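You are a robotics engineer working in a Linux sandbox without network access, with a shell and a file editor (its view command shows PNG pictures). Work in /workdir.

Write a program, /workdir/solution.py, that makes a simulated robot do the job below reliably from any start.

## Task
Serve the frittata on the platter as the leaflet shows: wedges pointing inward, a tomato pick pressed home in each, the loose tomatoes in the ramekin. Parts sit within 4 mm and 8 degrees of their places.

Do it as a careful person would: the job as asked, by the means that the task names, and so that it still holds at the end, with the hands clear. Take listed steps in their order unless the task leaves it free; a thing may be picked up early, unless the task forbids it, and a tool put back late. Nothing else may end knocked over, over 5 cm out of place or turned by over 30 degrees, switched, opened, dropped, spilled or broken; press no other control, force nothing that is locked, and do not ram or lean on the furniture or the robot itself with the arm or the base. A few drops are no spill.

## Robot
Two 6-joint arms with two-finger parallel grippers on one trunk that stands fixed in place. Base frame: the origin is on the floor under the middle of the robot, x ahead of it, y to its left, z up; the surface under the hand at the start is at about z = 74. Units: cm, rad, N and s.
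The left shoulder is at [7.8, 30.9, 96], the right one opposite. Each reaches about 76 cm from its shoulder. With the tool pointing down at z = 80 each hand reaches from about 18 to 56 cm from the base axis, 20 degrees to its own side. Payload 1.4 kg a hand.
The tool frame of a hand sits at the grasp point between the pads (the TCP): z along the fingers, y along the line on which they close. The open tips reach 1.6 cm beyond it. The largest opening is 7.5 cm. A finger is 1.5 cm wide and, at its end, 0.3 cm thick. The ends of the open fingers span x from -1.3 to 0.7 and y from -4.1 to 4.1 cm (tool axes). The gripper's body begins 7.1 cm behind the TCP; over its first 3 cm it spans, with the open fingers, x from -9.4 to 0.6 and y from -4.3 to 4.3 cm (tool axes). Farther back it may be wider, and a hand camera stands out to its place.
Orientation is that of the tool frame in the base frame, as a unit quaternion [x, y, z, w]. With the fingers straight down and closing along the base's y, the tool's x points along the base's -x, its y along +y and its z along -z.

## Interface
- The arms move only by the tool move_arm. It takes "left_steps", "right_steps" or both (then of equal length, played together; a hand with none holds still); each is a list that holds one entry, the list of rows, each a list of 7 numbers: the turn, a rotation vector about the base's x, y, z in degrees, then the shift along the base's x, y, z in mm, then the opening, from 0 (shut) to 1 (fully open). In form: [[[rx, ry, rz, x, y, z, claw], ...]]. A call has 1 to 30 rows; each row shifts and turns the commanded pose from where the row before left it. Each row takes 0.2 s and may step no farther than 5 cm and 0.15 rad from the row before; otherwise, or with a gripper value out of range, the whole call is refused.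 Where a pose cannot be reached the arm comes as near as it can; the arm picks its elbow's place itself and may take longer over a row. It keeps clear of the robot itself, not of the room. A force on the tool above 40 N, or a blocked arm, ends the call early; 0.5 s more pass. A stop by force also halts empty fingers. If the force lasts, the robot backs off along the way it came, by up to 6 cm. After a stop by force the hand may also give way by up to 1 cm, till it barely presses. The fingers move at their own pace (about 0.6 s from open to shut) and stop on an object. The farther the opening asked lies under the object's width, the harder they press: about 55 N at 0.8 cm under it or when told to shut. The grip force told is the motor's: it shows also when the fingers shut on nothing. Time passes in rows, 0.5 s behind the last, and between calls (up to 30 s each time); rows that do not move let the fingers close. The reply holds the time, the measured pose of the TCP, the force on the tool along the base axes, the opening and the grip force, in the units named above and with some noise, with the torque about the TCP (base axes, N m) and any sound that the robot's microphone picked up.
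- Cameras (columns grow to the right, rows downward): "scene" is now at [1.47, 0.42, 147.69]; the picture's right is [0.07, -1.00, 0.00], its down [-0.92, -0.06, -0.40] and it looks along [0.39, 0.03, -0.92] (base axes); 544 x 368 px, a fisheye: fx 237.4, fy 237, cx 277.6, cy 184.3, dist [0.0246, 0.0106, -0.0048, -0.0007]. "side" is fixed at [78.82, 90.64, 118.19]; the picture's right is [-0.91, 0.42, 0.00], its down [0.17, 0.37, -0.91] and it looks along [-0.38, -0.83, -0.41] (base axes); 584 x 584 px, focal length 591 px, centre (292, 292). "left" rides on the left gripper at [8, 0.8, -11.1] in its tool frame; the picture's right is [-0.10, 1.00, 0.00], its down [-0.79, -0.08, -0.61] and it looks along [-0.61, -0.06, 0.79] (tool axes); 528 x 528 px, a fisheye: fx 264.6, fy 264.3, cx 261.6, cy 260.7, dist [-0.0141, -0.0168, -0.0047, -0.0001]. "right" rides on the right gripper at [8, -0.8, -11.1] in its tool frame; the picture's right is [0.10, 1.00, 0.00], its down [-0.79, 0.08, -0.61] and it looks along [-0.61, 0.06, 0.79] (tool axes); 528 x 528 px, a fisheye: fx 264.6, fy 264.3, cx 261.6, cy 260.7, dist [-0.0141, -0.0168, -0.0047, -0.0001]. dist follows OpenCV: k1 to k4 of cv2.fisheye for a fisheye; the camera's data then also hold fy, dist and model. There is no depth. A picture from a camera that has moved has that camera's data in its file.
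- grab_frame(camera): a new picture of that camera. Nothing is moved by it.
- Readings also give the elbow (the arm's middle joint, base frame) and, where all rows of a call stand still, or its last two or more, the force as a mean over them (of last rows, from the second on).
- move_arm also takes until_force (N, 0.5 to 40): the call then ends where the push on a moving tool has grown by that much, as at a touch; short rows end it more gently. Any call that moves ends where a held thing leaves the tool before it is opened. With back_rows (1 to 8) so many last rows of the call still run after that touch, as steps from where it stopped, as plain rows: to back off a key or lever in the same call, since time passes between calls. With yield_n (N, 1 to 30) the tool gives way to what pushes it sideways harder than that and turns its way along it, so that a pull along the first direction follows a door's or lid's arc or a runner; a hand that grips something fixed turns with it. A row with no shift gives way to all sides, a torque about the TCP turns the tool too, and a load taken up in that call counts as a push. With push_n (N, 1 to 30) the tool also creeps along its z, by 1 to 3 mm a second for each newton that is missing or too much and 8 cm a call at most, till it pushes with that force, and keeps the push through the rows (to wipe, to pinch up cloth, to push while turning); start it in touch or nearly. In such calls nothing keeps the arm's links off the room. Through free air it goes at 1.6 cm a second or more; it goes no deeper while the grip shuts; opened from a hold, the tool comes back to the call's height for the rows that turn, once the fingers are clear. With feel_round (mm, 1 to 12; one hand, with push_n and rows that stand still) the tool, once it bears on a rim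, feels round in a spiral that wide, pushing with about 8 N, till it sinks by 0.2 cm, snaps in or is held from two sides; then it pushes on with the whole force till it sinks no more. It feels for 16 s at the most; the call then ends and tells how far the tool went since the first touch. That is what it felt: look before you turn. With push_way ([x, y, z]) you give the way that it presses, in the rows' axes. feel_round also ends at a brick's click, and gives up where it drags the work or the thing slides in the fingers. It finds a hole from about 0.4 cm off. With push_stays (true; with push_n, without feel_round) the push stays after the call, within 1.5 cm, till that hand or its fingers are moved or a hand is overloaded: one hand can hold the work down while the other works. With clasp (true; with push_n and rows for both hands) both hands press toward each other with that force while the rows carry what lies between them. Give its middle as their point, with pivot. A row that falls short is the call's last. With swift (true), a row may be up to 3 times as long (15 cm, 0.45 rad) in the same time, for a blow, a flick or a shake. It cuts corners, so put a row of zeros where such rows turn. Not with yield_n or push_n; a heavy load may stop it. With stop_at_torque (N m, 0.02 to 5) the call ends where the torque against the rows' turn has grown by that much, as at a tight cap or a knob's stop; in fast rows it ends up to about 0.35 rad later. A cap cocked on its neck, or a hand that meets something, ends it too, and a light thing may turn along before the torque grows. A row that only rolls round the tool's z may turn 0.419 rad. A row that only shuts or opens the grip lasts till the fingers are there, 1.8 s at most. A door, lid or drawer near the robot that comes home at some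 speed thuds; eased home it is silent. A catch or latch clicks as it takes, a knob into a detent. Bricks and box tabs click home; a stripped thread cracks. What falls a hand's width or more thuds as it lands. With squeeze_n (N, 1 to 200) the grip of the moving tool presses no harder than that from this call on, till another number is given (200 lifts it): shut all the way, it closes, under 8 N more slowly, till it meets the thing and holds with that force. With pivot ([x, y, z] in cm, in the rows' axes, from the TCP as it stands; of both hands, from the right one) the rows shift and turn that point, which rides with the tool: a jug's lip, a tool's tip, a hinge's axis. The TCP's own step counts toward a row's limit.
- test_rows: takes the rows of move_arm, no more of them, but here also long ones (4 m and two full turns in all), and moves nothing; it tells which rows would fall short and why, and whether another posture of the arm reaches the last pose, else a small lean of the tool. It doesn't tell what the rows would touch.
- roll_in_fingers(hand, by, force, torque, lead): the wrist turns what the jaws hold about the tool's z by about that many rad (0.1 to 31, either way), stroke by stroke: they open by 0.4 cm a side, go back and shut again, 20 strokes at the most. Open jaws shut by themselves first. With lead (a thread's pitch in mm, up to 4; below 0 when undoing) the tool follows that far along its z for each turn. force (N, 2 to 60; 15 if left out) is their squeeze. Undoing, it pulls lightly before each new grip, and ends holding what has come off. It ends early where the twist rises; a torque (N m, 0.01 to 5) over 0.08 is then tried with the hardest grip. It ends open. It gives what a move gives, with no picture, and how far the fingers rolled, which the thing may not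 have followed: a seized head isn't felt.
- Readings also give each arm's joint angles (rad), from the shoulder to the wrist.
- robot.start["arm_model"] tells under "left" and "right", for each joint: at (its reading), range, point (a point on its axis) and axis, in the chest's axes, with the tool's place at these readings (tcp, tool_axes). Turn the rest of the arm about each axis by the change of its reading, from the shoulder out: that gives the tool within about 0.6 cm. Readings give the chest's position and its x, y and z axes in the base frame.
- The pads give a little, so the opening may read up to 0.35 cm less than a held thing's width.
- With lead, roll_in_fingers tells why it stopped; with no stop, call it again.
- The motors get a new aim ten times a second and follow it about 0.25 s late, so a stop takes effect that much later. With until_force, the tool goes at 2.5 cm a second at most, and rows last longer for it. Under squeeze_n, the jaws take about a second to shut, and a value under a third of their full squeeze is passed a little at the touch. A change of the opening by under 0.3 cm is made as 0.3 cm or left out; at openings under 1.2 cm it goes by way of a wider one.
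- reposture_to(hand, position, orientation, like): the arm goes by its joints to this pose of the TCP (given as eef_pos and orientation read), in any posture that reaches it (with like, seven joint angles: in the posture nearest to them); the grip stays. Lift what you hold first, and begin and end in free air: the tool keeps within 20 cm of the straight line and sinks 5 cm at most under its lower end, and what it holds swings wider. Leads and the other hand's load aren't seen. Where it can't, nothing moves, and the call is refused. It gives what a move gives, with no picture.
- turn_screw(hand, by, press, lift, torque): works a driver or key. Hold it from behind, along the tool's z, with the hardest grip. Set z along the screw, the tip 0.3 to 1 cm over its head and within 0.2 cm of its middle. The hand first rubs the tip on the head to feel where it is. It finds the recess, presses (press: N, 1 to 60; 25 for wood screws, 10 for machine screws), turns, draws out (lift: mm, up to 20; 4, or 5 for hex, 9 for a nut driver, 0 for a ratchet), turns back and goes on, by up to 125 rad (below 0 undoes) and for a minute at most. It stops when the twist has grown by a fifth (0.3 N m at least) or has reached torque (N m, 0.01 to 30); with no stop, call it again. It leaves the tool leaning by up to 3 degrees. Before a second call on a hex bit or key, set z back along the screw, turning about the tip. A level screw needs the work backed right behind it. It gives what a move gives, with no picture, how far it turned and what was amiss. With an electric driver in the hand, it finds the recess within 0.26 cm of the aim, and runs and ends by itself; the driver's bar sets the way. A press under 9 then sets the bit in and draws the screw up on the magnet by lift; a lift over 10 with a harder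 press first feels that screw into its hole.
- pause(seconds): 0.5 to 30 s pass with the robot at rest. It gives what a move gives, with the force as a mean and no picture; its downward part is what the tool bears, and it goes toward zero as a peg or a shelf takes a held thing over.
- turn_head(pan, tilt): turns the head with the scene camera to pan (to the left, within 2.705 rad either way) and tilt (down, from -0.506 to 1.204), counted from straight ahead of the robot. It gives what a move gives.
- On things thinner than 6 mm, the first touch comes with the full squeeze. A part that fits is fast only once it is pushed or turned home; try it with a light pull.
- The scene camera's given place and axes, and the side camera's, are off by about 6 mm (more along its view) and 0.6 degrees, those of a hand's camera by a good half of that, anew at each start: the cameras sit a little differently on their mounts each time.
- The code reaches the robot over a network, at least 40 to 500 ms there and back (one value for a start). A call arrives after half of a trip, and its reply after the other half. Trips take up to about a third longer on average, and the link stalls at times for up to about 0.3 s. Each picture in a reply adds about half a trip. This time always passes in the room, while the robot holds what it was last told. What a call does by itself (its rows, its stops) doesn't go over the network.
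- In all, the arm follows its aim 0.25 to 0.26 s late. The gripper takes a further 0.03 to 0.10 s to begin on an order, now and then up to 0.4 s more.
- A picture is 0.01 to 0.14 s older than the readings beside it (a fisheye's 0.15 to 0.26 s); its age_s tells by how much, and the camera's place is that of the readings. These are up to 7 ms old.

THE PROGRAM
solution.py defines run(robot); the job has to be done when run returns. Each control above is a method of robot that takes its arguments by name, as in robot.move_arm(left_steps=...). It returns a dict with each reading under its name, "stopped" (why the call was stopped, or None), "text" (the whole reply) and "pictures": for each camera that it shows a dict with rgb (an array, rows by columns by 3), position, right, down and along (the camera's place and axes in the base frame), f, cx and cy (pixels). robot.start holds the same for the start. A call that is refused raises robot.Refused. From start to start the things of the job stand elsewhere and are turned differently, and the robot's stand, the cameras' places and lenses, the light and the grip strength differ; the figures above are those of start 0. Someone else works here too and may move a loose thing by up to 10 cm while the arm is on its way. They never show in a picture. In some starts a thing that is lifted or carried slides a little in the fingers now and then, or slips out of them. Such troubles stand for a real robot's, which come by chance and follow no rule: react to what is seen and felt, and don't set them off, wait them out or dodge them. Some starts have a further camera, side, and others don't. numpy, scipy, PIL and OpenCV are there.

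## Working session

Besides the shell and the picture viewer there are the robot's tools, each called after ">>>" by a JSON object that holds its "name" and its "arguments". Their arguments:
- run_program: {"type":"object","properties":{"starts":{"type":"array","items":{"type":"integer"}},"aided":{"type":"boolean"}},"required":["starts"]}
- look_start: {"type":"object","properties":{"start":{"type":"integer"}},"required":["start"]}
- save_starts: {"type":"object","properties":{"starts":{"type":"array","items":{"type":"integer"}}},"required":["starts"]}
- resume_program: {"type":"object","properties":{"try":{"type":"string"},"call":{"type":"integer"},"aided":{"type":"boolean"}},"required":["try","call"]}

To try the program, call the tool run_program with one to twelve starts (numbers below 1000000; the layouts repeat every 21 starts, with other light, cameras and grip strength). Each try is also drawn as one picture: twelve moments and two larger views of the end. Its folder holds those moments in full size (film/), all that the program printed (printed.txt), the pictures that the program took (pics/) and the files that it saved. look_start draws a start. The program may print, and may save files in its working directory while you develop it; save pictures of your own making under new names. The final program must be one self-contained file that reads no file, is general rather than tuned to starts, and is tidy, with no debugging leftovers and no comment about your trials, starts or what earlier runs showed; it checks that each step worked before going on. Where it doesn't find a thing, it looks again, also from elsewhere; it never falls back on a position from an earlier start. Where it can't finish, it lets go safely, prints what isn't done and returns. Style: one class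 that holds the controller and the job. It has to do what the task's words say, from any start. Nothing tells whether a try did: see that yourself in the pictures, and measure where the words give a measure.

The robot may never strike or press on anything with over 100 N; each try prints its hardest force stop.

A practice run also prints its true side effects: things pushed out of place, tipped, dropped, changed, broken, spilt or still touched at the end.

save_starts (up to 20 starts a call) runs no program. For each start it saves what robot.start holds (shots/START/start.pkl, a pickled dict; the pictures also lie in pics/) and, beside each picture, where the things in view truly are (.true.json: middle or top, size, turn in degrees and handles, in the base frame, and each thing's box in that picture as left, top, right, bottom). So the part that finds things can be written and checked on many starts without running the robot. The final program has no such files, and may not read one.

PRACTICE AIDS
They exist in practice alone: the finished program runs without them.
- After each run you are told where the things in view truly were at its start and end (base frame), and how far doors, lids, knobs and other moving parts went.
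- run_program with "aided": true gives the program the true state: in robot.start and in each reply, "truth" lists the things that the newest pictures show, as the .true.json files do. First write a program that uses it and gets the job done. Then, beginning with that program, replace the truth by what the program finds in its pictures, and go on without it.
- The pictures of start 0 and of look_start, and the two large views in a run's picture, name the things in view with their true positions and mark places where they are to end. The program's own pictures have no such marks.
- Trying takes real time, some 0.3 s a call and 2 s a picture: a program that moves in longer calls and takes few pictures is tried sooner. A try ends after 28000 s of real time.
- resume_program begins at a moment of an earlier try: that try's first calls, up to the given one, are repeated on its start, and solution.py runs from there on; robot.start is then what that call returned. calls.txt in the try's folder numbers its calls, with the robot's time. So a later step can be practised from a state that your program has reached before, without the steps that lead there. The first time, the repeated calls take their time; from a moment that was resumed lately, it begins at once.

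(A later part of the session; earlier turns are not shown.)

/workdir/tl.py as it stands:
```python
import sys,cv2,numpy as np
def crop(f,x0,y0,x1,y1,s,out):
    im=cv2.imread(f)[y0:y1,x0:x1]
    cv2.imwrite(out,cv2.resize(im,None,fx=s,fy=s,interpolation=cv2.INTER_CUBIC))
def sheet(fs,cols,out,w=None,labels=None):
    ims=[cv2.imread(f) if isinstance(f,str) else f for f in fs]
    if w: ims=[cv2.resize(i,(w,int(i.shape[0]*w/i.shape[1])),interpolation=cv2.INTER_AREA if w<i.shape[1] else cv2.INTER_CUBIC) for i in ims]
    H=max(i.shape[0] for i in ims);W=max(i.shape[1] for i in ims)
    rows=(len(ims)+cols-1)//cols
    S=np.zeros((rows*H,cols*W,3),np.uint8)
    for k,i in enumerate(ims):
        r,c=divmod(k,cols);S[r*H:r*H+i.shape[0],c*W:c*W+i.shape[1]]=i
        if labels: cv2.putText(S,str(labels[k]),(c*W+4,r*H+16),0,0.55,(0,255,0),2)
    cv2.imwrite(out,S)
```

View /workdir/v/a.png

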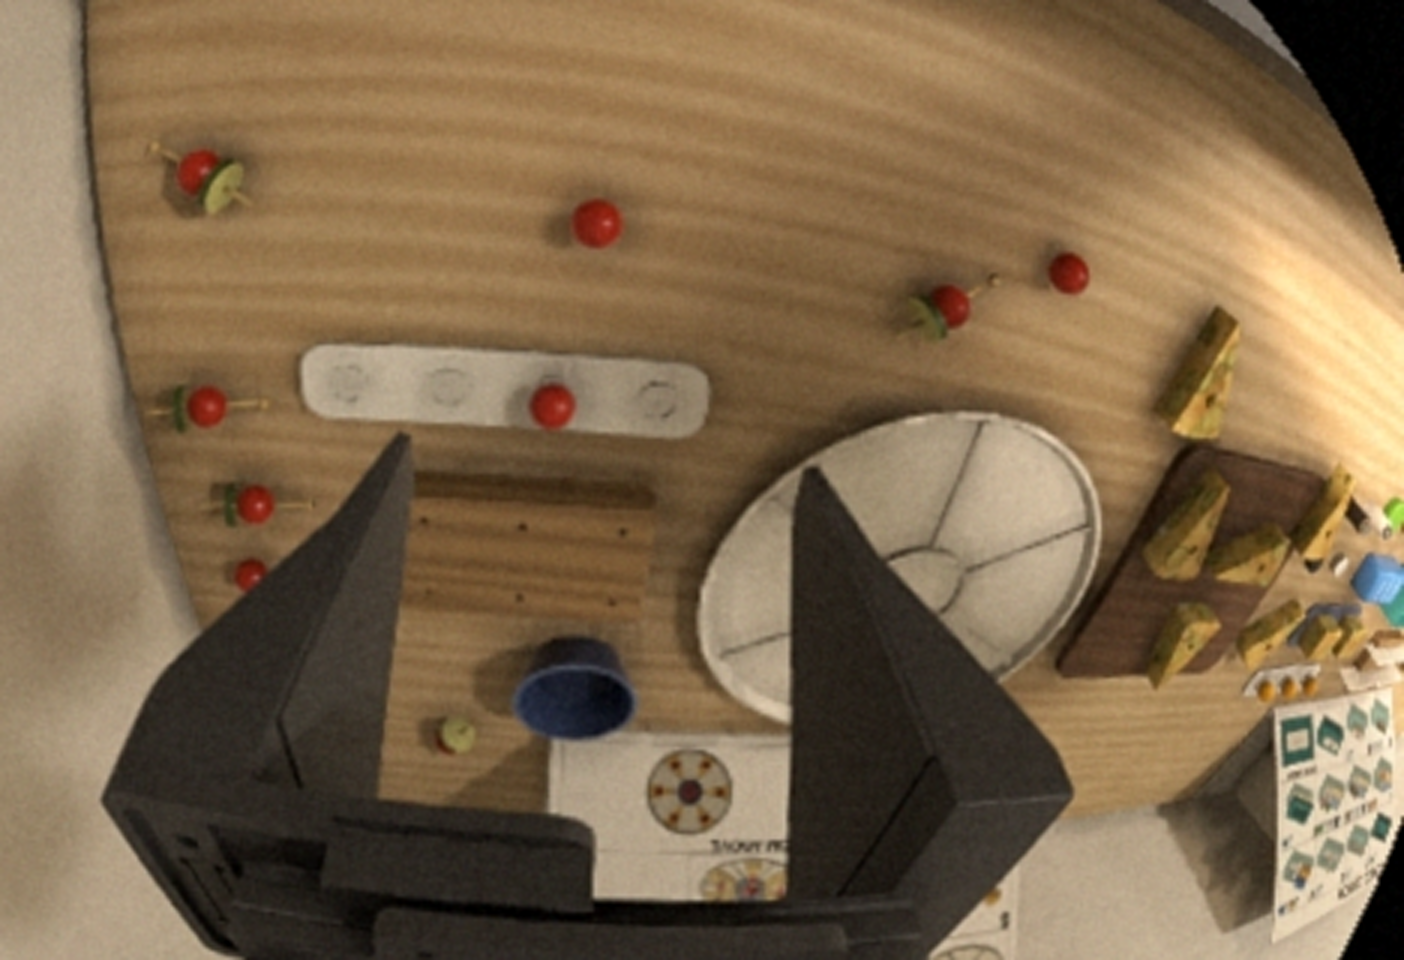

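View /workdir/v/b.png

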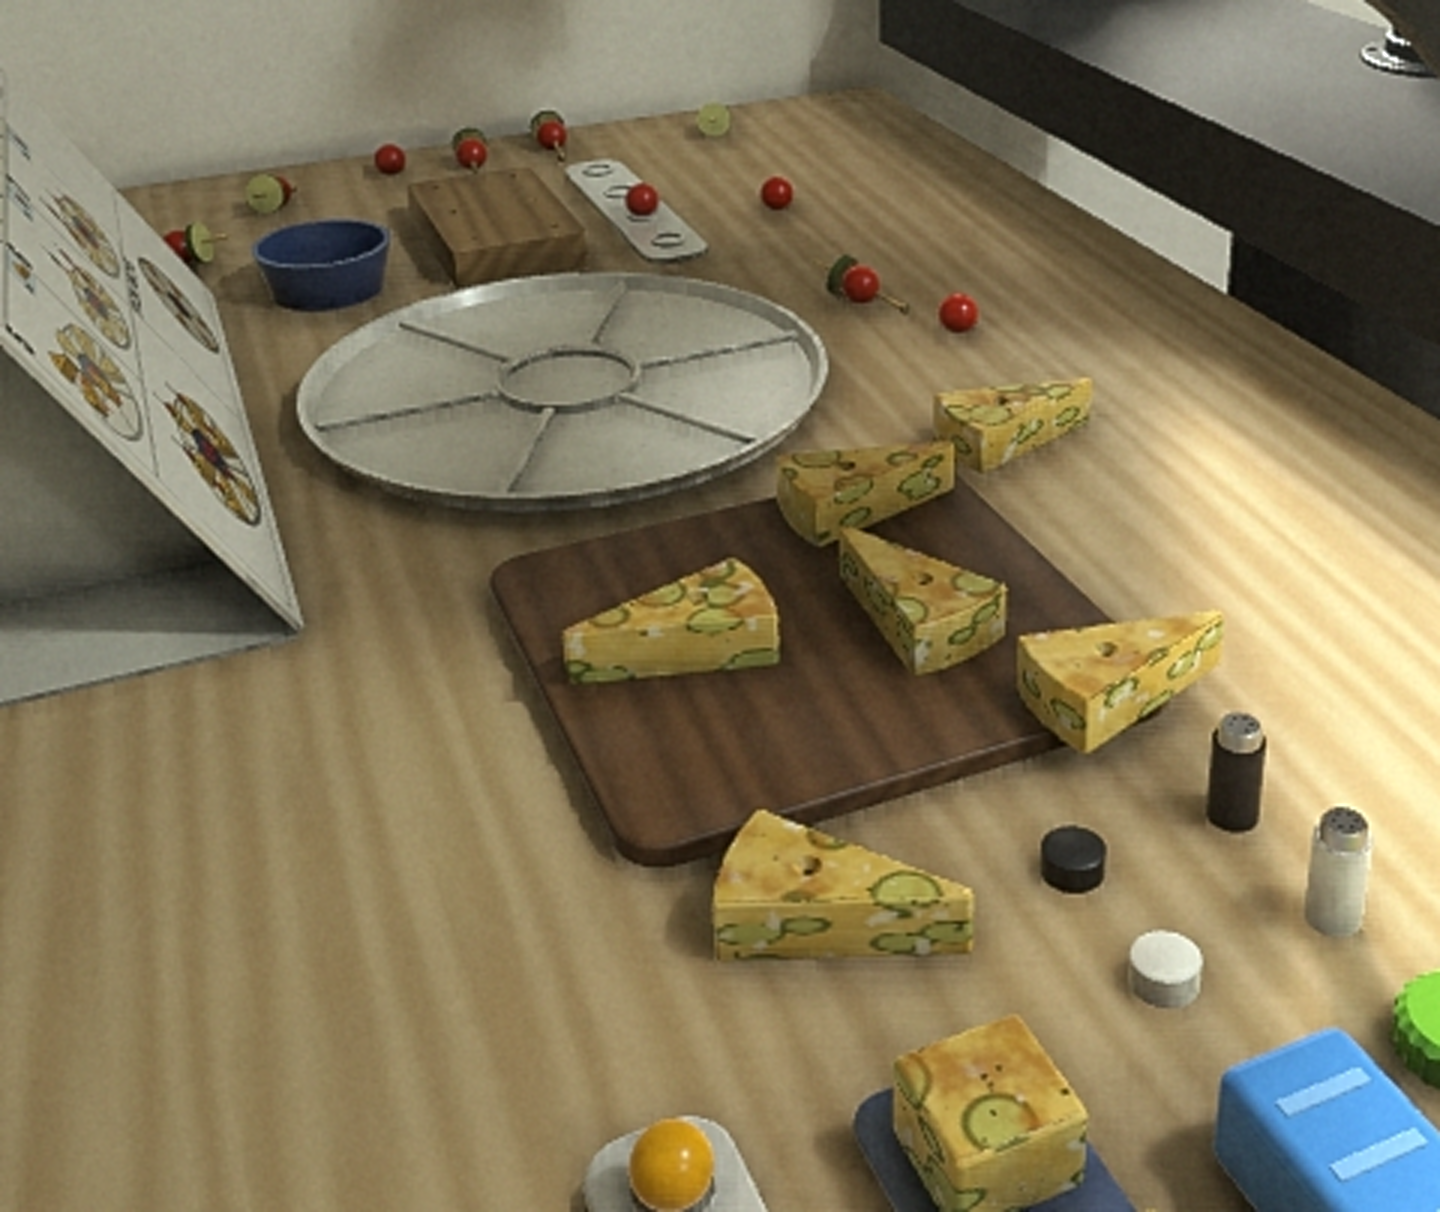

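```bash
cd /workdir; mkdir -p dev; cat > dev/geo.py <<'E'
import numpy as np, cv2, json, pickle
from scipy.spatial.transform import Rotation as Rot
def unit(v):
    v=np.asarray(v,float); return v/np.linalg.norm(v,axis=-1,keepdims=True)
def rv(v): return Rot.from_rotvec(v).as_matrix()
def logR(R): return Rot.from_matrix(R).as_rotvec()
def T4(R,p):
    T=np.eye(4);T[:3,:3]=R;T[:3,3]=p;return T
def inv(T):
    return T4(T[:3,:3].T,-T[:3,:3].T@T[:3,3])
def tf(T,P): return np.asarray(P)@T[:3,:3].T+T[:3,3]
class Cam:
    def __init__(s,d,rgb=None):
        s.rgb=d.get('rgb') if rgb is None else rgb
        R=np.array([d['right'],d['down'],d['along']],float).T
        u,_,vt=np.linalg.svd(R); s.T=T4(u@vt,d['position'])
        s.f=np.array([d['f'],d.get('fy',d['f'])]); s.c=np.array([d['cx'],d['cy']])
        s.k=np.array(d['dist']) if d.get('model')=='fisheye' else None
    def pc(s,P):
        P=np.asarray(P,float)
        if s.k is None: return P[...,:2]/P[...,2:]*s.f+s.c
        r=np.hypot(P[...,0],P[...,1])+1e-12; t=np.arctan2(r,P[...,2]); t2=t*t;k=s.k
        td=t*(1+t2*(k[0]+t2*(k[1]+t2*(k[2]+t2*k[3]))))
        return P[...,:2]*(td/r)[...,None]*s.f+s.c
    def proj(s,P): return s.pc(tf(inv(s.T),P))
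    def rc(s,uv):
        m=(np.asarray(uv,float)-s.c)/s.f
        if s.k is None: return unit(np.concatenate([m,np.ones_like(m[...,:1])],-1))
        td=np.linalg.norm(m,axis=-1)+1e-12;t=td.copy();k=s.k
        for _ in range(8):
            t2=t*t; t=td/(1+t2*(k[0]+t2*(k[1]+t2*(k[2]+t2*k[3]))))
        return np.concatenate([m*(np.sin(t)/td)[...,None],np.cos(t)[...,None]],-1)
    def ray(s,uv): return s.rc(uv)@s.T[:3,:3].T
    def plane(s,uv,z):
        r=s.ray(uv); p=s.T[:3,3]; return p+r*((z-p[2])/r[...,2:])
def load(f):
    return Cam(json.load(open(f[:-4]+'.json')),cv2.imread(f)[...,::-1].copy())
def ortho(cam,x0,x1,y0,y1,z,res):
    X,Y=np.meshgrid(np.arange(x1,x0,-res),np.arange(y1,y0,-res),indexing='ij')
    uv=cam.proj(np.stack([X,Y,np.full_like(X,z)],-1)).astype(np.float32)
    return cv2.remap(cam.rgb,uv[...,0],uv[...,1],cv2.INTER_CUBIC)
E
python3 -c "
import sys;sys.path.insert(0,'dev')
from geo import *
np.set_printoptions(precision=2,suppress=True)
c=load('shots/0/pics/000_scene.png'); s=load('shots/0/pics/000_side.png')
for uv in [(470,416),(968,448),(470,64),(1012,100),(1320,800),(1340,1000),(1230,340),(140,295),(300,1020)]:
    p=(uv[0]/5+150-.4,uv[1]/5+10-.4); print(uv,c.plane(p,74),c.ray(p))
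print(s.plane((300/3,180+630/3),74),s.plane((215/3,180+300/3),74))
for i in range(6):
    d=pickle.load(open('shots/%d/start.pkl'%i,'rb'))
    for h in ('left','right'):
        m=d['arm_model'][h];P=np.array(m['point']);A=np.array(m['axis'])
        R=np.array(m['tool_axes']).T
        print(h,P[0],np.linalg.norm(P[1,:2]-P[0,:2]),np.linalg.norm(P[3]-P[1]),np.linalg.norm(P[4]-P[3]),(P[6]-m['tcp'])@R,(P[5]-m['tcp'])@R,A[6]@R,A[0],d['chest position'])
        print('   ',np.array(m['at'])-d[h+'_joint angles'], np.array(m['tcp'])+[0,0,96]-d[h+'_eef_pos'])
        cam=Cam(d['pictures'][h]); Tt=T4(Rot.from_quat(d[h+'_orientation']).as_matrix(),d[h+'_eef_pos']); X=inv(Tt)@cam.T
        print('   cam',X[:3,3],X[:3,2],X[:3,0],cam.f,cam.c,cam.k, list(d['pictures']))
"

```

```text
(470, 416) [75.11 20.27 74.  ] [ 0.69  0.19 -0.69]
(968, 448) [ 75.06 -22.88  74.  ] [ 0.69 -0.22 -0.69]
(470, 64) [139.04  30.76  74.  ] [ 0.87  0.19 -0.46]
(1012, 100) [138.6  -35.42  74.  ] [ 0.86 -0.22 -0.46]
(1320, 800) [ 42.96 -49.64  74.  ] [ 0.42 -0.51 -0.75]
(1340, 1000) [ 26.65 -48.59  74.  ] [ 0.27 -0.53 -0.8 ]
(1230, 340) [ 96.11 -53.    74.  ] [ 0.72 -0.41 -0.56]
(140, 295) [93.93 58.12 74.  ] [ 0.7   0.44 -0.56]
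(300, 1020) [21.01 24.29 74.  ] [ 0.24  0.3  -0.92]
[73.94 18.76 74.  ] [ 73.15 -22.99  74.  ]
left [ 6.   30.   -4.09] 1.994617757867406 26.401018919731108 25.227756539177246 [ -4.4   0.  -13.1] [ -7.97   1.71 -16.63] [-0. -0. -1.] [ 0.  0. -1.] [-0.01, 0.01, 95.99]
    [ 0.  0.  0.  0.  0. -0. -0.] [0.01 0.   0.01]
   cam [  8.03   0.75 -11.14] [-0.61 -0.06  0.79] [-0.1  1.   0. ] [264.6 264.3] [261.6 260.7] [-0.01 -0.02 -0.   -0.  ] ['scene', 'right', 'left', 'side']
right [  6.   -30.    -4.09] 1.9947180251855152 26.405147225493742 25.22348707058562 [ -4.39   0.   -13.1 ] [ -8.27   0.8  -16.64] [0. 0. 1.] [0. 0. 1.] [-0.01, 0.01, 95.99]
    [ 0. -0.  0. -0.  0. -0.  0.] [ 0.   -0.01  0.01]
   cam [  7.99  -0.89 -11.09] [-0.61  0.06  0.79] [ 0.1  1.  -0. ] [264.6 264.3] [261.6 260.7] [-0.01 -0.02 -0.   -0.  ] ['scene', 'right', 'left', 'side']
left [ 6.   30.   -4.09] 1.9961212388028935 26.400111742187757 25.231014644678876 [ -4.4  -0.  -13.1] [ -8.19   1.11 -16.63] [-0. -0. -1.] [ 0.  0. -1.] [0.01, -0.01, 96.0]
    [ 0. -0.  0. -0. -0. -0.  0.] [0.01 0.01 0.01]
   cam [  8.04   0.86 -11.15] [-0.61 -0.06  0.79] [-0.1  1.  -0. ] [264.6 264.3] [261.6 260.7] [-0.01 -0.02 -0.   -0.  ] ['scene', 'right', 'left', 'side']
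right [  6.   -30.    -4.09] 2.0044949488586896 26.394650973255924 25.226170934170725 [ -4.4   -0.01 -13.1 ] [ -8.24  -0.91 -16.62] [ 0. -0.  1.] [0. 0. 1.] [0.01, -0.01, 96.0]
    [-0. -0.  0. -0. -0.  0. -0.] [ 0.02 -0.01  0.01]
   cam [  8.06  -0.66 -11.13] [-0.61  0.06  0.79] [0.1 1.  0. ] [264.6 264.3] [261.6 260.7] [-0.01 -0.02 -0.   -0.  ] ['scene', 'right', 'left', 'side']
left [ 6.   30.   -4.09] 1.9990247622278223 26.40404703828563 25.223820091334307 [ -4.41  -0.   -13.1 ] [ -8.26   0.83 -16.63] [ 0.  0. -1.] [ 0.  0. -1.] [-0.01, 0.02, 95.99]
    [-0.  0.  0. -0. -0.  0. -0.] [ 0.01  0.   -0.02]
   cam [  8.22   0.87 -10.96] [-0.61 -0.06  0.79] [-0.1  1.   0. ] [264.6 264.3] [261.6 260.7] [-0.01 -0.02 -0.   -0.  ] ['scene', 'right', 'left', 'side']
right [  6.   -30.    -4.09] 1.9974483722990184 26.39911172748053 25.223183780006835 [ -4.4    0.   -13.11] [ -8.28  -0.74 -16.63] [-0.  0.  1.] [0. 0. 1.] [-0.01, 0.02, 95.99]
    [ 0. -0.  0.  0. -0.  0. -0.] [-0.01 -0.01  0.  ]
   cam [  8.12  -0.69 -11.13] [-0.61  0.06  0.79] [ 0.1  1.  -0. ] [264.6 264.3] [261.6 260.7] [-0.01 -0.02 -0.   -0.  ] ['scene', 'right', 'left', 'side']
left [ 6.   30.   -4.09] 1.9964969321288724 26.39763815192564 25.21896310318884 [ -4.4  -0.  -13.1] [ -8.28   0.7  -16.62] [ 0. -0. -1.] [ 0.  0. -1.] [0.0, 0.01, 96.0]
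    [-0.  0.  0. -0. -0. -0. -0.] [ 0.01 -0.01 -0.02]
   cam [  8.08   0.78 -11.12] [-0.61 -0.06  0.79] [-0.1  1.  -0. ] [264.6 264.3] [261.6 260.7] [-0.01 -0.02 -0.   -0.  ] ['scene', 'right', 'left', 'side']
right [  6.   -30.    -4.09] 1.9984243793548957 26.401465868394506 25.22035090953336 [ -4.4   0.  -13.1] [ -8.25  -0.86 -16.63] [ 0. -0.  1.] [0. 0. 1.] [0.0, 0.01, 96.0]
    [ 0.  0.  0. -0.  0.  0.  0.] [-0.01  0.    0.  ]
   cam [  8.21  -0.82 -11.09] [-0.61  0.06  0.79] [ 0.1  1.  -0. ] [264.6 264.3] [261.6 260.7] [-0.01 -0.02 -0.   -0.  ] ['scene', 'right', 'left', 'side']
left [ 6.   30.   -4.09] 1.9964969321288728 26.40573611926015 25.2196292597651 [ -4.4   -0.01 -13.1 ] [ -7.11  -2.88 -16.63] [ 0. -0. -1.] [ 0.  0. -1.] [-0.01, 0.01, 95.99]
    [ 0.  0.  0. -0. -0. -0.  0.] [ 0.    0.   -0.01]
   cam [  7.98   0.83 -11.14] [-0.61 -0.06  0.79] [-0.1  1.  -0. ] [264.6 264.3] [261.6 260.7] [-0.01 -0.02 -0.   -0.  ] ['scene', 'right', 'left', 'side']
right [  6.   -30.    -4.09] 2.0025983121934368 26.398032123626184 25.219764075026557 [ -4.4   -0.   -13.11] [ -8.29  -0.67 -16.64] [-0. -0.  1.] [0. 0. 1.] [-0.01, 0.01, 95.99]
    [-0.  0.  0. -0. -0. -0.  0.] [ 0.01 -0.02 -0.01]
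   cam [  7.98  -0.68 -11.1 ] [-0.61  0.06  0.79] [0.1 1.  0. ] [264.6 264.3] [261.6 260.7] [-0.01 -0.02 -0.   -0.  ] ['scene', 'right', 'left', 'side']
left [ 6.   30.   -4.09] 1.998124120268809 26.401458293056464 25.22412733872076 [ -4.4   0.  -13.1] [ -8.1    1.39 -16.63] [ 0.  0. -1.] [ 0.  0. -1.] [0.0, -0.01, 95.99]
    [-0. -0.  0. -0.  0. -0. -0.] [0. 0. 0.]
   cam [  8.     0.79 -11.12] [-0.61 -0.06  0.79] [-0.1  1.  -0. ] [264.6 264.3] [261.6 260.7] [-0.01 -0.02 -0.   -0.  ] ['scene', 'right', 'left', 'side']
right [  6.   -30.    -4.09] 2.002423531623617 26.395304506673153 25.22794085929329 [ -4.4  -0.  -13.1] [ -8.05   1.51 -16.63] [0. 0. 1.] [0. 0. 1.] [0.0, -0.01, 95.99]
    [ 0. -0.  0. -0. -0. -0. -0.] [-0.01  0.02 -0.01]
   cam [  7.95  -0.7  -11.08] [-0.61  0.06  0.79] [0.1 1.  0. ] [264.6 264.3] [261.6 260.7] [-0.01 -0.02 -0.   -0.  ] ['scene', 'right', 'left', 'side']
```

```bash
cd /workdir; cat > dev/base0.py <<'E'
import numpy as np, cv2, os, sys, time, pickle
from scipy.spatial.transform import Rotation as Rot
def rv(v): return Rot.from_rotvec(v).as_matrix()
def logR(R): return Rot.from_matrix(R).as_rotvec()
def T4(R,p):
    T=np.eye(4);T[:3,:3]=R;T[:3,3]=p;return T
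R0=np.diag([-1.,1,-1])
def ori(az=0,pitch=0,side=0,roll=0):
    d=np.radians
    return rv([0,0,d(az)])@rv([0,-d(pitch),0])@rv([d(side),0,0])@rv([0,0,d(roll)])@R0
class B:
    def __init__(s,robot):
        s.r=robot; s.last=robot.start; s.cmd={h:s.pose(h) for h in('left','right')}; s.claw={'left':1.,'right':1.}; s.log=[]
    def pose(s,h): return T4(Rot.from_quat(s.last[h+'_orientation']).as_matrix(),s.last[h+'_eef_pos'])
    def move(s,h,p,R=None,claw=None,step=4.,still=0,**kw):
        C=s.cmd[h]; R=C[:3,:3] if R is None else R
        if claw is not None: s.claw[h]=claw
        d=np.array(p)-C[:3,3]; w=logR(R@C[:3,:3].T)
        n=int(max(1,np.ceil(np.linalg.norm(d)/step),np.ceil(np.linalg.norm(w)/.13)))
        rows=[[*np.degrees(w/n),*(d*10/n),s.claw[h]] for _ in range(n)]+[[0]*6+[s.claw[h]]]*still
        rows=[[float(x) for x in r] for r in rows]
        t=time.time()
        s.last=s.r.move_arm(**{h+'_steps':[rows]},**kw); s.cmd[h]=T4(R,p)
        s.show(h,'move %.1fs'%(time.time()-t))
    def show(s,h,tag):
        P=s.pose(h);C=s.cmd[h];L=s.last
        print(tag,h,'t',L['clock'],'cmd',C[:3,3].round(2),'err',(P[:3,3]-C[:3,3]).round(2),np.degrees(logR(P[:3,:3]@C[:3,:3].T)).round(1),'F',L[h+'_ft_force'],'gap',L[h+'_finger_gap'],L[h+'_gripper_force'],L['stopped'],list(L.get('pictures',{})))
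    def grab(s,c):
        t=time.time(); r=s.r.grab_frame(camera=c)
        s.log.append({k:v for k,v in r.items()})
        for k in r:
            if k!='pictures': s.last[k]=r[k]
        print('grab',c,'%.1fs'%(time.time()-t),r.get('clock'))
        return r
E
cat dev/base0.py > solution.py; cat >> solution.py <<'E'
def run(robot):
    print(os.getcwd(),os.path.exists('/workdir/dev/geo.py'),os.cpu_count(),sys.version,[a for a in dir(robot) if not a.startswith('_')])
    b=B(robot)
    b.move('right',[45,-20,97],ori(20,15))
    print(b.last['text']); print(list(b.last))
    b.move('right',[45,-20,97])
    b.move('right',[45,-20,97])
    r=b.grab('right'); print(r['text']); print(list(r))
    b.move('right',[62,-12,97],ori(15,45)); b.grab('right')
    b.move('right',[72,-11,92],ori(15,50)); b.grab('right')
    b.move('right',[74,-11,98],ori(15,65)); b.grab('right')
    b.move('right',[72,0,99],ori(22,65)); b.grab('right')
    b.move('right',[71,6,94],ori(25,55)); b.grab('right')
    b.move('right',[50,-10,95],ori(20,20))
    b.move('right',[38,-4,82],ori(20,0)); b.grab('right')
    b.move('right',[38,-4,79],ori(20,0),claw=.5); b.grab('right')
    b.move('right',[38,-4,85],ori(20,0),claw=0,still=3); b.grab('right')
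    b.move('right',[32,-23,98],ori(0,0),claw=1)
    b.move('left',[38,17,82],ori(0,0)); b.grab('left')
    b.move('left',[40,17,79],ori(0,0)); b.grab('left')
    print(robot.turn_head(pan=0,tilt=.95)['text'])
    b.grab('scene')
    pickle.dump(b.log,open('log.pkl','wb'))
E
```

```text
(no output)
```

>>> {"name": "run_program", "arguments": {"starts": [0], "aided": true}}

```text
start 0: the program ran to its end; ended at 36 s after 28 calls; force stops 0; side effects: none; picture: runs/003_start0/film.png
truly, at the start (base frame, cm): serving platter middle [56.5, 1.0, 74.8], turned -90.0 degrees; salad ramekin middle [66.4, -20.9, 75.7], turned -93.0 degrees; salad tomato middle [32.6, 2.7, 75.2], turned 36.0 degrees; salad tomato middle [58.1, -42.7, 75.2], turned -22.0 degrees; salad tomato middle [44.0, -23.8, 75.8], turned 71.0 degrees; salad tomato middle [34.3, -22.5, 75.2], turned -154.0 degrees; frittata wedge middle [59.6, 46.8, 75.3], turned -39.0 degrees; frittata wedge middle [36.0, 16.8, 75.3], turned 3.0 degrees; frittata wedge middle [47.2, 22.0, 76.5], turned 0.0 degrees; frittata wedge middle [44.1, 40.5, 76.5], turned 3.0 degrees; frittata wedge middle [60.4, 30.0, 76.5], turned 180.0 degrees; frittata wedge middle [50.1, 31.3, 76.5], turned 103.0 degrees; tomato pick middle [36.0, -4.1, 75.2], turned 122.0 degrees; tomato pick middle [74.5, -30.0, 75.2], turned -27.0 degrees; tomato pick middle [31.9, -41.7, 75.2], turned -117.0 degrees; tomato pick middle [45.3, -43.2, 75.2], turned 87.0 degrees
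truly, at the end (base frame, cm): serving platter middle [56.5, 1.0, 74.8], turned -90.0 degrees; salad ramekin middle [66.4, -20.9, 75.7], turned -93.0 degrees; salad tomato middle [32.6, 2.7, 75.2], turned 36.0 degrees; salad tomato middle [58.1, -42.7, 75.2], turned -22.0 degrees; salad tomato middle [44.0, -23.8, 75.8], turned 71.0 degrees; salad tomato middle [34.3, -22.5, 75.2], turned -154.0 degrees; frittata wedge middle [59.6, 46.8, 75.3], turned -39.0 degrees; frittata wedge middle [36.0, 16.8, 75.3], turned 3.0 degrees; frittata wedge middle [47.2, 22.0, 76.5], turned 0.0 degrees; frittata wedge middle [44.1, 40.5, 76.5], turned 3.0 degrees; frittata wedge middle [60.4, 30.0, 76.5], turned 180.0 degrees; frittata wedge middle [50.1, 31.3, 76.5], turned 103.0 degrees; tomato pick middle [36.0, -4.1, 75.2], turned 122.0 degrees; tomato pick middle [74.5, -30.0, 75.2], turned -27.0 degrees; tomato pick middle [31.9, -41.7, 75.2], turned -117.0 degrees; tomato pick middle [45.3, -43.2, 75.2], turned 87.0 degrees
['stopped', 'text', 'taken', 'truth', 'pictures']
move 1.2s right t 6.8 cmd [ 62. -12.  97.] err [-1.73 -0.23 -0.24] [-0.5  2.6  1.6] F [-9.9, -4.7, -4.0] gap 7.5 0.1 None []
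grab right 1.0s None
move 1.1s right t 9.0 cmd [ 72. -11.  92.] err [-3.03  0.24  1.28] [-0.1  1.9  0.2] F [1.2, 1.2, 0.8] gap 7.5 0.1 None []
grab right 0.9s None
move 1.1s right t 11.4 cmd [ 74. -11.  98.] err [-3.45  0.16 -0.2 ] [-0.5  3.9  0.2] F [1.2, 1.3, -1.4] gap 7.5 0.1 None []
grab right 0.8s None
move 1.3s right t 14.0 cmd [72.  0. 99.] err [-3.52  0.53  3.16] [ 0.4 -0.3  1.5] F [0.3, 1.0, 1.9] gap 7.5 0.1 None []
grab right 0.8s None
move 0.8s right t 15.8 cmd [71.  6. 94.] err [-2.57 -5.54  7.74] [ 4.3 -9.  -1.5] F [1.1, 0.7, 1.2] gap 7.5 0.1 None []
grab right 0.8s None
move 1.6s right t 19.0 cmd [ 50. -10.  95.] err [-1.26 -5.92  5.67] [ 1.4 -9.9 -2.7] F [6.2, 2.4, 2.1] gap 7.5 0.0 None []
move 1.3s right t 20.9 cmd [38. -4. 82.] err [-2.82 -6.7   7.34] [ 1.3 -8.6 -0.2] F [-0.3, -0.8, 2.8] gap 7.5 0.0 None []
grab right 0.8s None
move 0.8s right t 22.7 cmd [38. -4. 79.] err [-2.84 -6.54  7.23] [ 0.9 -7.9 -1. ] F [0.3, -0.7, 2.2] gap 3.81 0.1 None []
grab right 0.9s None
move 1.2s right t 25.3 cmd [38. -4. 85.] err [-2.78 -6.67  5.04] [ 0.4 -7.1 -1. ] F [-0.3, -0.3, -2.2] gap 0.0 42.0 None []
grab right 1.0s None
move 1.4s right t 28.4 cmd [ 32. -23.  98.] err [-2.33 -6.54  5.5 ] [-3.4 -8.1 -2.5] F [-0.8, -0.3, -3.9] gap 7.5 0.1 None []
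move 1.5s left t 31.2 cmd [38. 17. 82.] err [-0.98  0.5   0.3 ] [ 0.5  1.3 -1.1] F [-5.8, 2.4, -0.3] gap 7.5 0.1 None []
grab left 1.0s None
move 0.7s left t 33.0 cmd [40. 17. 79.] err [-1.36  0.08  0.01] [0.6 1.8 0. ] F [-6.6, 1.8, -0.8] gap 7.5 0.1 None []
grab left 0.8s None
clock: 35.1
left_eef_pos: [39.01, 16.98, 79.06]
left_orientation: [0.0, 1.0, 0.003, -0.01]
left_ft_force: [-6.2, 1.7, 0.6]
left_wrist_torque: [0.04, 0.1, 0.05]
left_finger_gap: 7.5
left_gripper_force: 0.0
left_joint angles: [0.335, 0.686, 0.0, 1.686, 0.791, 1.571, 0.335]
left_elbow: [23.69, 23.81, 116.41]
right_eef_pos: [29.49, -29.57, 103.62]
right_orientation: [0.019, 0.997, -0.031, 0.068]
right_ft_force: [-1.5, 0.8, -3.0]
right_wrist_torque: [-0.08, -0.12, -0.06]
right_finger_gap: 7.5
right_gripper_force: 0.1
right_joint angles: [0.052, -0.072, 0.0, 1.655, 1.428, 1.641, 0.086]
right_elbow: [6.1, -30.02, 122.31]
chest position: [-0.01, 0.01, 95.99]
chest axes: [[1.0, 0.0, 0.0], [0.0, 1.0, 0.0], [0.0, 0.0, 1.0]]
head pan, tilt: [0.002, 0.951]
grab scene 0.7s None
```

```bash
cd /workdir; ls -R runs/003_start0 | head -80; head -c 6000 runs/003_start0/printed.txt; cat runs/003_start0/calls.txt | cut -c1-200 | head -40
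```

```text
runs/003_start0:
calls.txt
film
film.png
log.pkl
pics
printed.txt
solution.py

runs/003_start0/film:
00_0s.png
01_7s.png
02_7s.png
03_12s.png
04_19s.png
05_19s.png
06_25s.png
07_25s.png
08_31s.png
09_36s.png
10_36s.png
11_36s.png

runs/003_start0/pics:
000_left.json
000_left.png
000_right.json
000_right.png
000_scene.json
000_scene.png
000_side.json
000_side.png
004_right.json
004_right.png
007_right.json
007_right.png
009_right.json
009_right.png
011_right.json
011_right.png
014_right.json
014_right.png
016_right.json
016_right.png
020_right.json
020_right.png
022_right.json
022_right.png
025_right.json
025_right.png
029_left.json
029_left.png
031_left.json
031_left.png
033_scene.json
033_scene.png
/workdir/runs/003_start0 True 2 3.13.15 (main, Aug  5 2026, 12:25:43) [GCC 15.3.0] ['Refused', 'start']
move 0.9s right t 1.6 cmd [ 45. -20.  97.] err [-1.17 -0.43 -0.06] [-0.3  1.8 -2. ] F [-7.9, -3.0, -3.9] gap 7.5 0.0 None []
clock: 1.6
left_eef_pos: [28.23, 43.5, 98.37]
left_orientation: [-0.005, 1.0, 0.007, -0.01]
left_ft_force: [-0.5, 0.4, -0.1]
left_wrist_torque: [0.01, -0.01, -0.03]
left_finger_gap: 7.5
left_gripper_force: 0.1
left_joint angles: [-0.459, 0.11, 0.0, 1.696, 1.344, 1.592, -0.447]
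left_elbow: [10.38, 32.19, 122.21]
right_eef_pos: [43.83, -20.43, 96.94]
right_orientation: [-0.155, 0.981, 0.021, 0.113]
right_ft_force: [-7.9, -3.0, -3.9]
right_wrist_torque: [-0.02, 0.09, -0.07]
right_finger_gap: 7.5
right_gripper_force: 0.0
right_joint angles: [0.244, 0.415, 0.0, 1.349, 1.148, 1.548, -0.066]
right_elbow: [18.31, -26.9, 120.2]
right joints allow a turn about the tool's z of: [2.269, -1.92]
chest position: [-0.01, 0.01, 95.99]
chest axes: [[1.0, 0.0, 0.0], [0.0, 1.0, 0.0], [0.0, 0.0, 1.0]]
head pan, tilt: [0.07, 1.164]
['stopped', 'text', 'clock', 'left_eef_pos', 'left_orientation', 'left_ft_force', 'left_wrist_torque', 'left_finger_gap', 'left_gripper_force', 'left_joint angles', 'left_elbow', 'right_eef_pos', 'right_orientation', 'right_ft_force', 'right_wrist_torque', 'right_finger_gap', 'right_gripper_force', 'right_joint angles', 'right_elbow', "right joints allow a turn about the tool's z of", 'chest position', 'chest axes', 'head pan, tilt', 'truth', 'pictures']
move 0.6s right t 2.7 cmd [ 45. -20.  97.] err [-0.89 -0.43  0.05] [-0.3  1.3 -1.2] F [-9.1, -3.7, -2.9] gap 7.5 0.0 None []
move 0.6s right t 3.8 cmd [ 45. -20.  97.] err [-0.87 -0.42  0.06] [-0.3  1.2 -1.2] F [-8.2, -3.0, -3.6] gap 7.5 0.0 None []
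grab right 0.8s None
taken
['stopped', 'text', 'taken', 'truth', 'pictures']
move 1.2s right t 6.8 cmd [ 62. -12.  97.] err [-1.73 -0.23 -0.24] [-0.5  2.6  1.6] F [-9.9, -4.7, -4.0] gap 7.5 0.1 None []
grab right 1.0s None
move 1.1s right t 9.0 cmd [ 72. -11.  92.] err [-3.03  0.24  1.28] [-0.1  1.9  0.2] F [1.2, 1.2, 0.8] gap 7.5 0.1 None []
grab right 0.9s None
move 1.1s right t 11.4 cmd [ 74. -11.  98.] err [-3.45  0.16 -0.2 ] [-0.5  3.9  0.2] F [1.2, 1.3, -1.4] gap 7.5 0.1 None []
grab right 0.8s None
move 1.3s right t 14.0 cmd [72.  0. 99.] err [-3.52  0.53  3.16] [ 0.4 -0.3  1.5] F [0.3, 1.0, 1.9] gap 7.5 0.1 None []
grab right 0.8s None
move 0.8s right t 15.8 cmd [71.  6. 94.] err [-2.57 -5.54  7.74] [ 4.3 -9.  -1.5] F [1.1, 0.7, 1.2] gap 7.5 0.1 None []
grab right 0.8s None
move 1.6s right t 19.0 cmd [ 50. -10.  95.] err [-1.26 -5.92  5.67] [ 1.4 -9.9 -2.7] F [6.2, 2.4, 2.1] gap 7.5 0.0 None []
move 1.3s right t 20.9 cmd [38. -4. 82.] err [-2.82 -6.7   7.34] [ 1.3 -8.6 -0.2] F [-0.3, -0.8, 2.8] gap 7.5 0.0 None []
grab right 0.8s None
move 0.8s right t 22.7 cmd [38. -4. 79.] err [-2.84 -6.54  7.23] [ 0.9 -7.9 -1. ] F [0.3, -0.7, 2.2] gap 3.81 0.1 None []
grab right 0.9s None
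move 1.2s right t 25.3 cmd [38. -4. 85.] err [-2.78 -6.67  5.04] [ 0.4 -7.1 -1. ] F [-0.3, -0.3, -2.2] gap 0.0 42.0 None []
grab right 1.0s None
move 1.4s right t 28.4 cmd [ 32. -23.  98.] err [-2.33 -6.54  5.5 ] [-3.4 -8.1 -2.5] F [-0.8, -0.3, -3.9] gap 7.5 0.1 None []
move 1.5s left t 31.2 cmd [38. 17. 82.] err [-0.98  0.5   0.3 ] [ 0.5  1.3 -1.1] F [-5.8, 2.4, -0.3] gap 7.5 0.1 None []
grab left 1.0s None
move 0.7s left t 33.0 cmd [40. 17. 79.] err [-1.36  0.08  0.01] [0.6 1.8 0. ] F [-6.6, 1.8, -0.8] gap 7.5 0.1 None []
grab left 0.8s None
clock: 35.1
left_eef_pos: [39.01, 16.98, 79.06]
left_orientation: [0.0, 1.0, 0.003, -0.01]
left_ft_force: [-6.2, 1.7, 0.6]
left_wrist_torque: [0.04, 0.1, 0.05]
left_finger_gap: 7.5
left_gripper_force: 0.0
left_joint angles: [0.335, 0.686, 0.0, 1.686, 0.791, 1.571, 0.335]
left_elbow: [23.69, 23.81, 116.41]
right_eef_pos: [29.49, -29.57, 103.62]
right_orientation: [0.019, 0.997, -0.031, 0.068]
right_ft_force: [-1.5, 0.8, -3.0]
right_wrist_torque: [-0.08, -0.12, -0.06]
right_finger_gap: 7.5
right_gripper_force: 0.1
right_joint angles: [0.052, -0.072, 0.0, 1.655, 1.428, 1.641, 0.086]
right_elbow: [6.1, -30.02, 122.31]
chest position: [-0.01, 0.01, 95.99]
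chest axes: [[1.0, 0.0, 0.0], [0.0, 1.0, 0.0], [0.0, 0.0, 1.0]]
head pan, tilt: [0.002, 0.951]
grab scene 0.7s None
1 1.6 s move_arm
2 2.7 s move_arm
3 3.8 s move_arm
4 4.3 s grab_frame
5 6.8 s move_arm
6 7.2 s grab_frame
7 9.0 s move_arm
8 9.5 s grab_frame
9 11.4 s move_arm
10 11.9 s grab_frame
11 14.0 s move_arm
12 14.4 s grab_frame
13 15.8 s move_arm
14 16.3 s grab_frame
15 19.0 s move_arm
16 20.9 s move_arm
17 21.4 s grab_frame
18 22.7 s move_arm
19 23.2 s grab_frame
20 25.3 s move_arm
21 25.8 s grab_frame
22 28.4 s move_arm
23 31.2 s move_arm
24 31.6 s grab_frame
25 33.0 s move_arm
26 33.4 s grab_frame
27 35.1 s turn_head
28 35.6 s grab_frame
```

View /workdir/runs/003_start0/film.png

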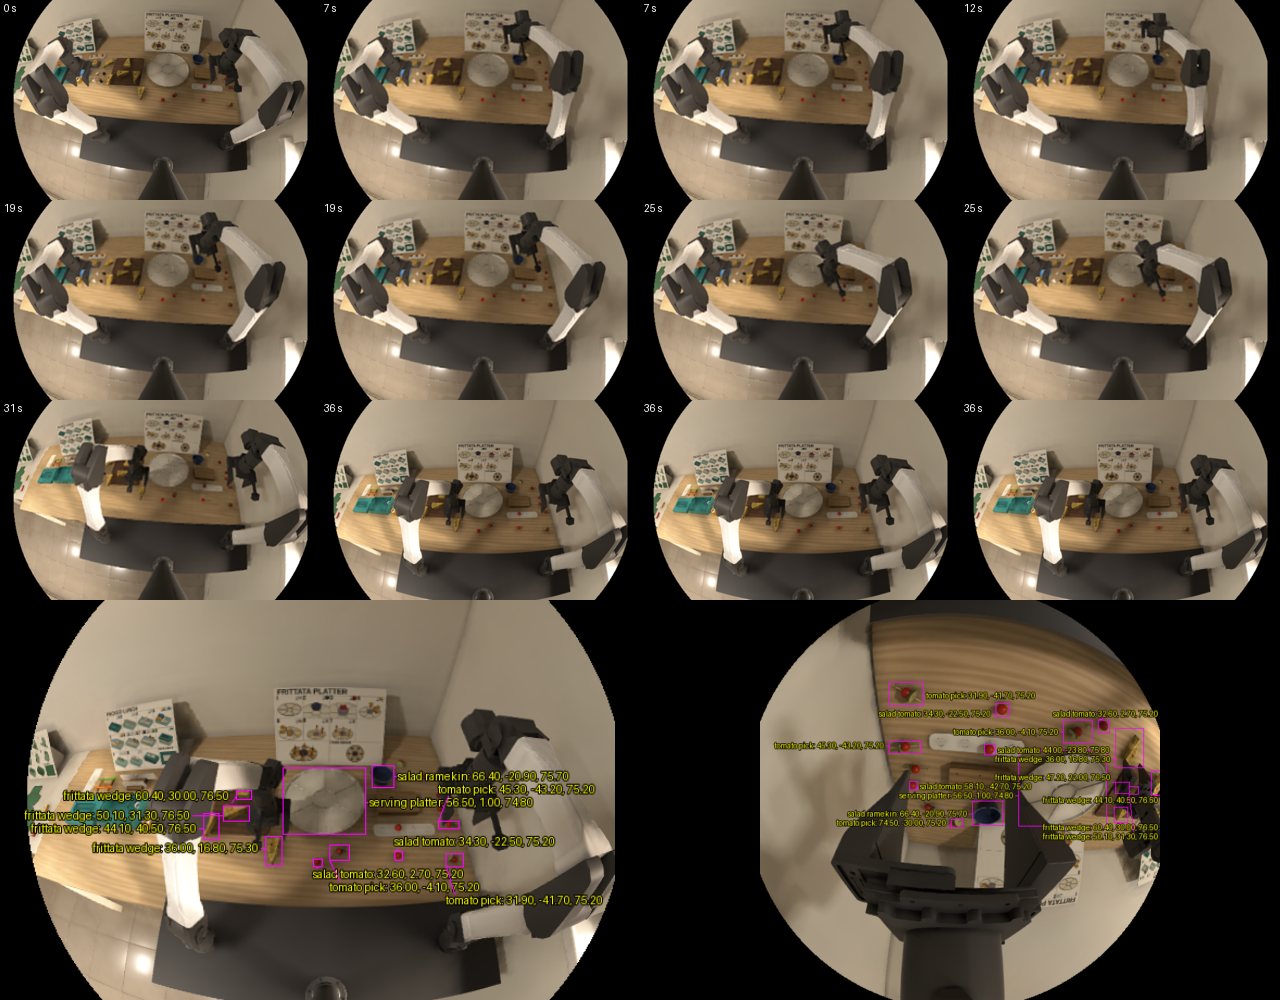

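```bash
cd /workdir; python3 -c "
from tl import *
fs=['runs/003_start0/pics/%s_right.png'%k for k in ('009','011','014','016')]
sheet([cv2.imread(f)[::-1,::-1].copy() for f in fs],2,'v/a.png',w=800)
sheet(['runs/003_start0/pics/%s.png'%k for k in ('020_right','025_right','029_left','031_left')],2,'v/b.png',w=800)
"
```

```text
(no output)
```

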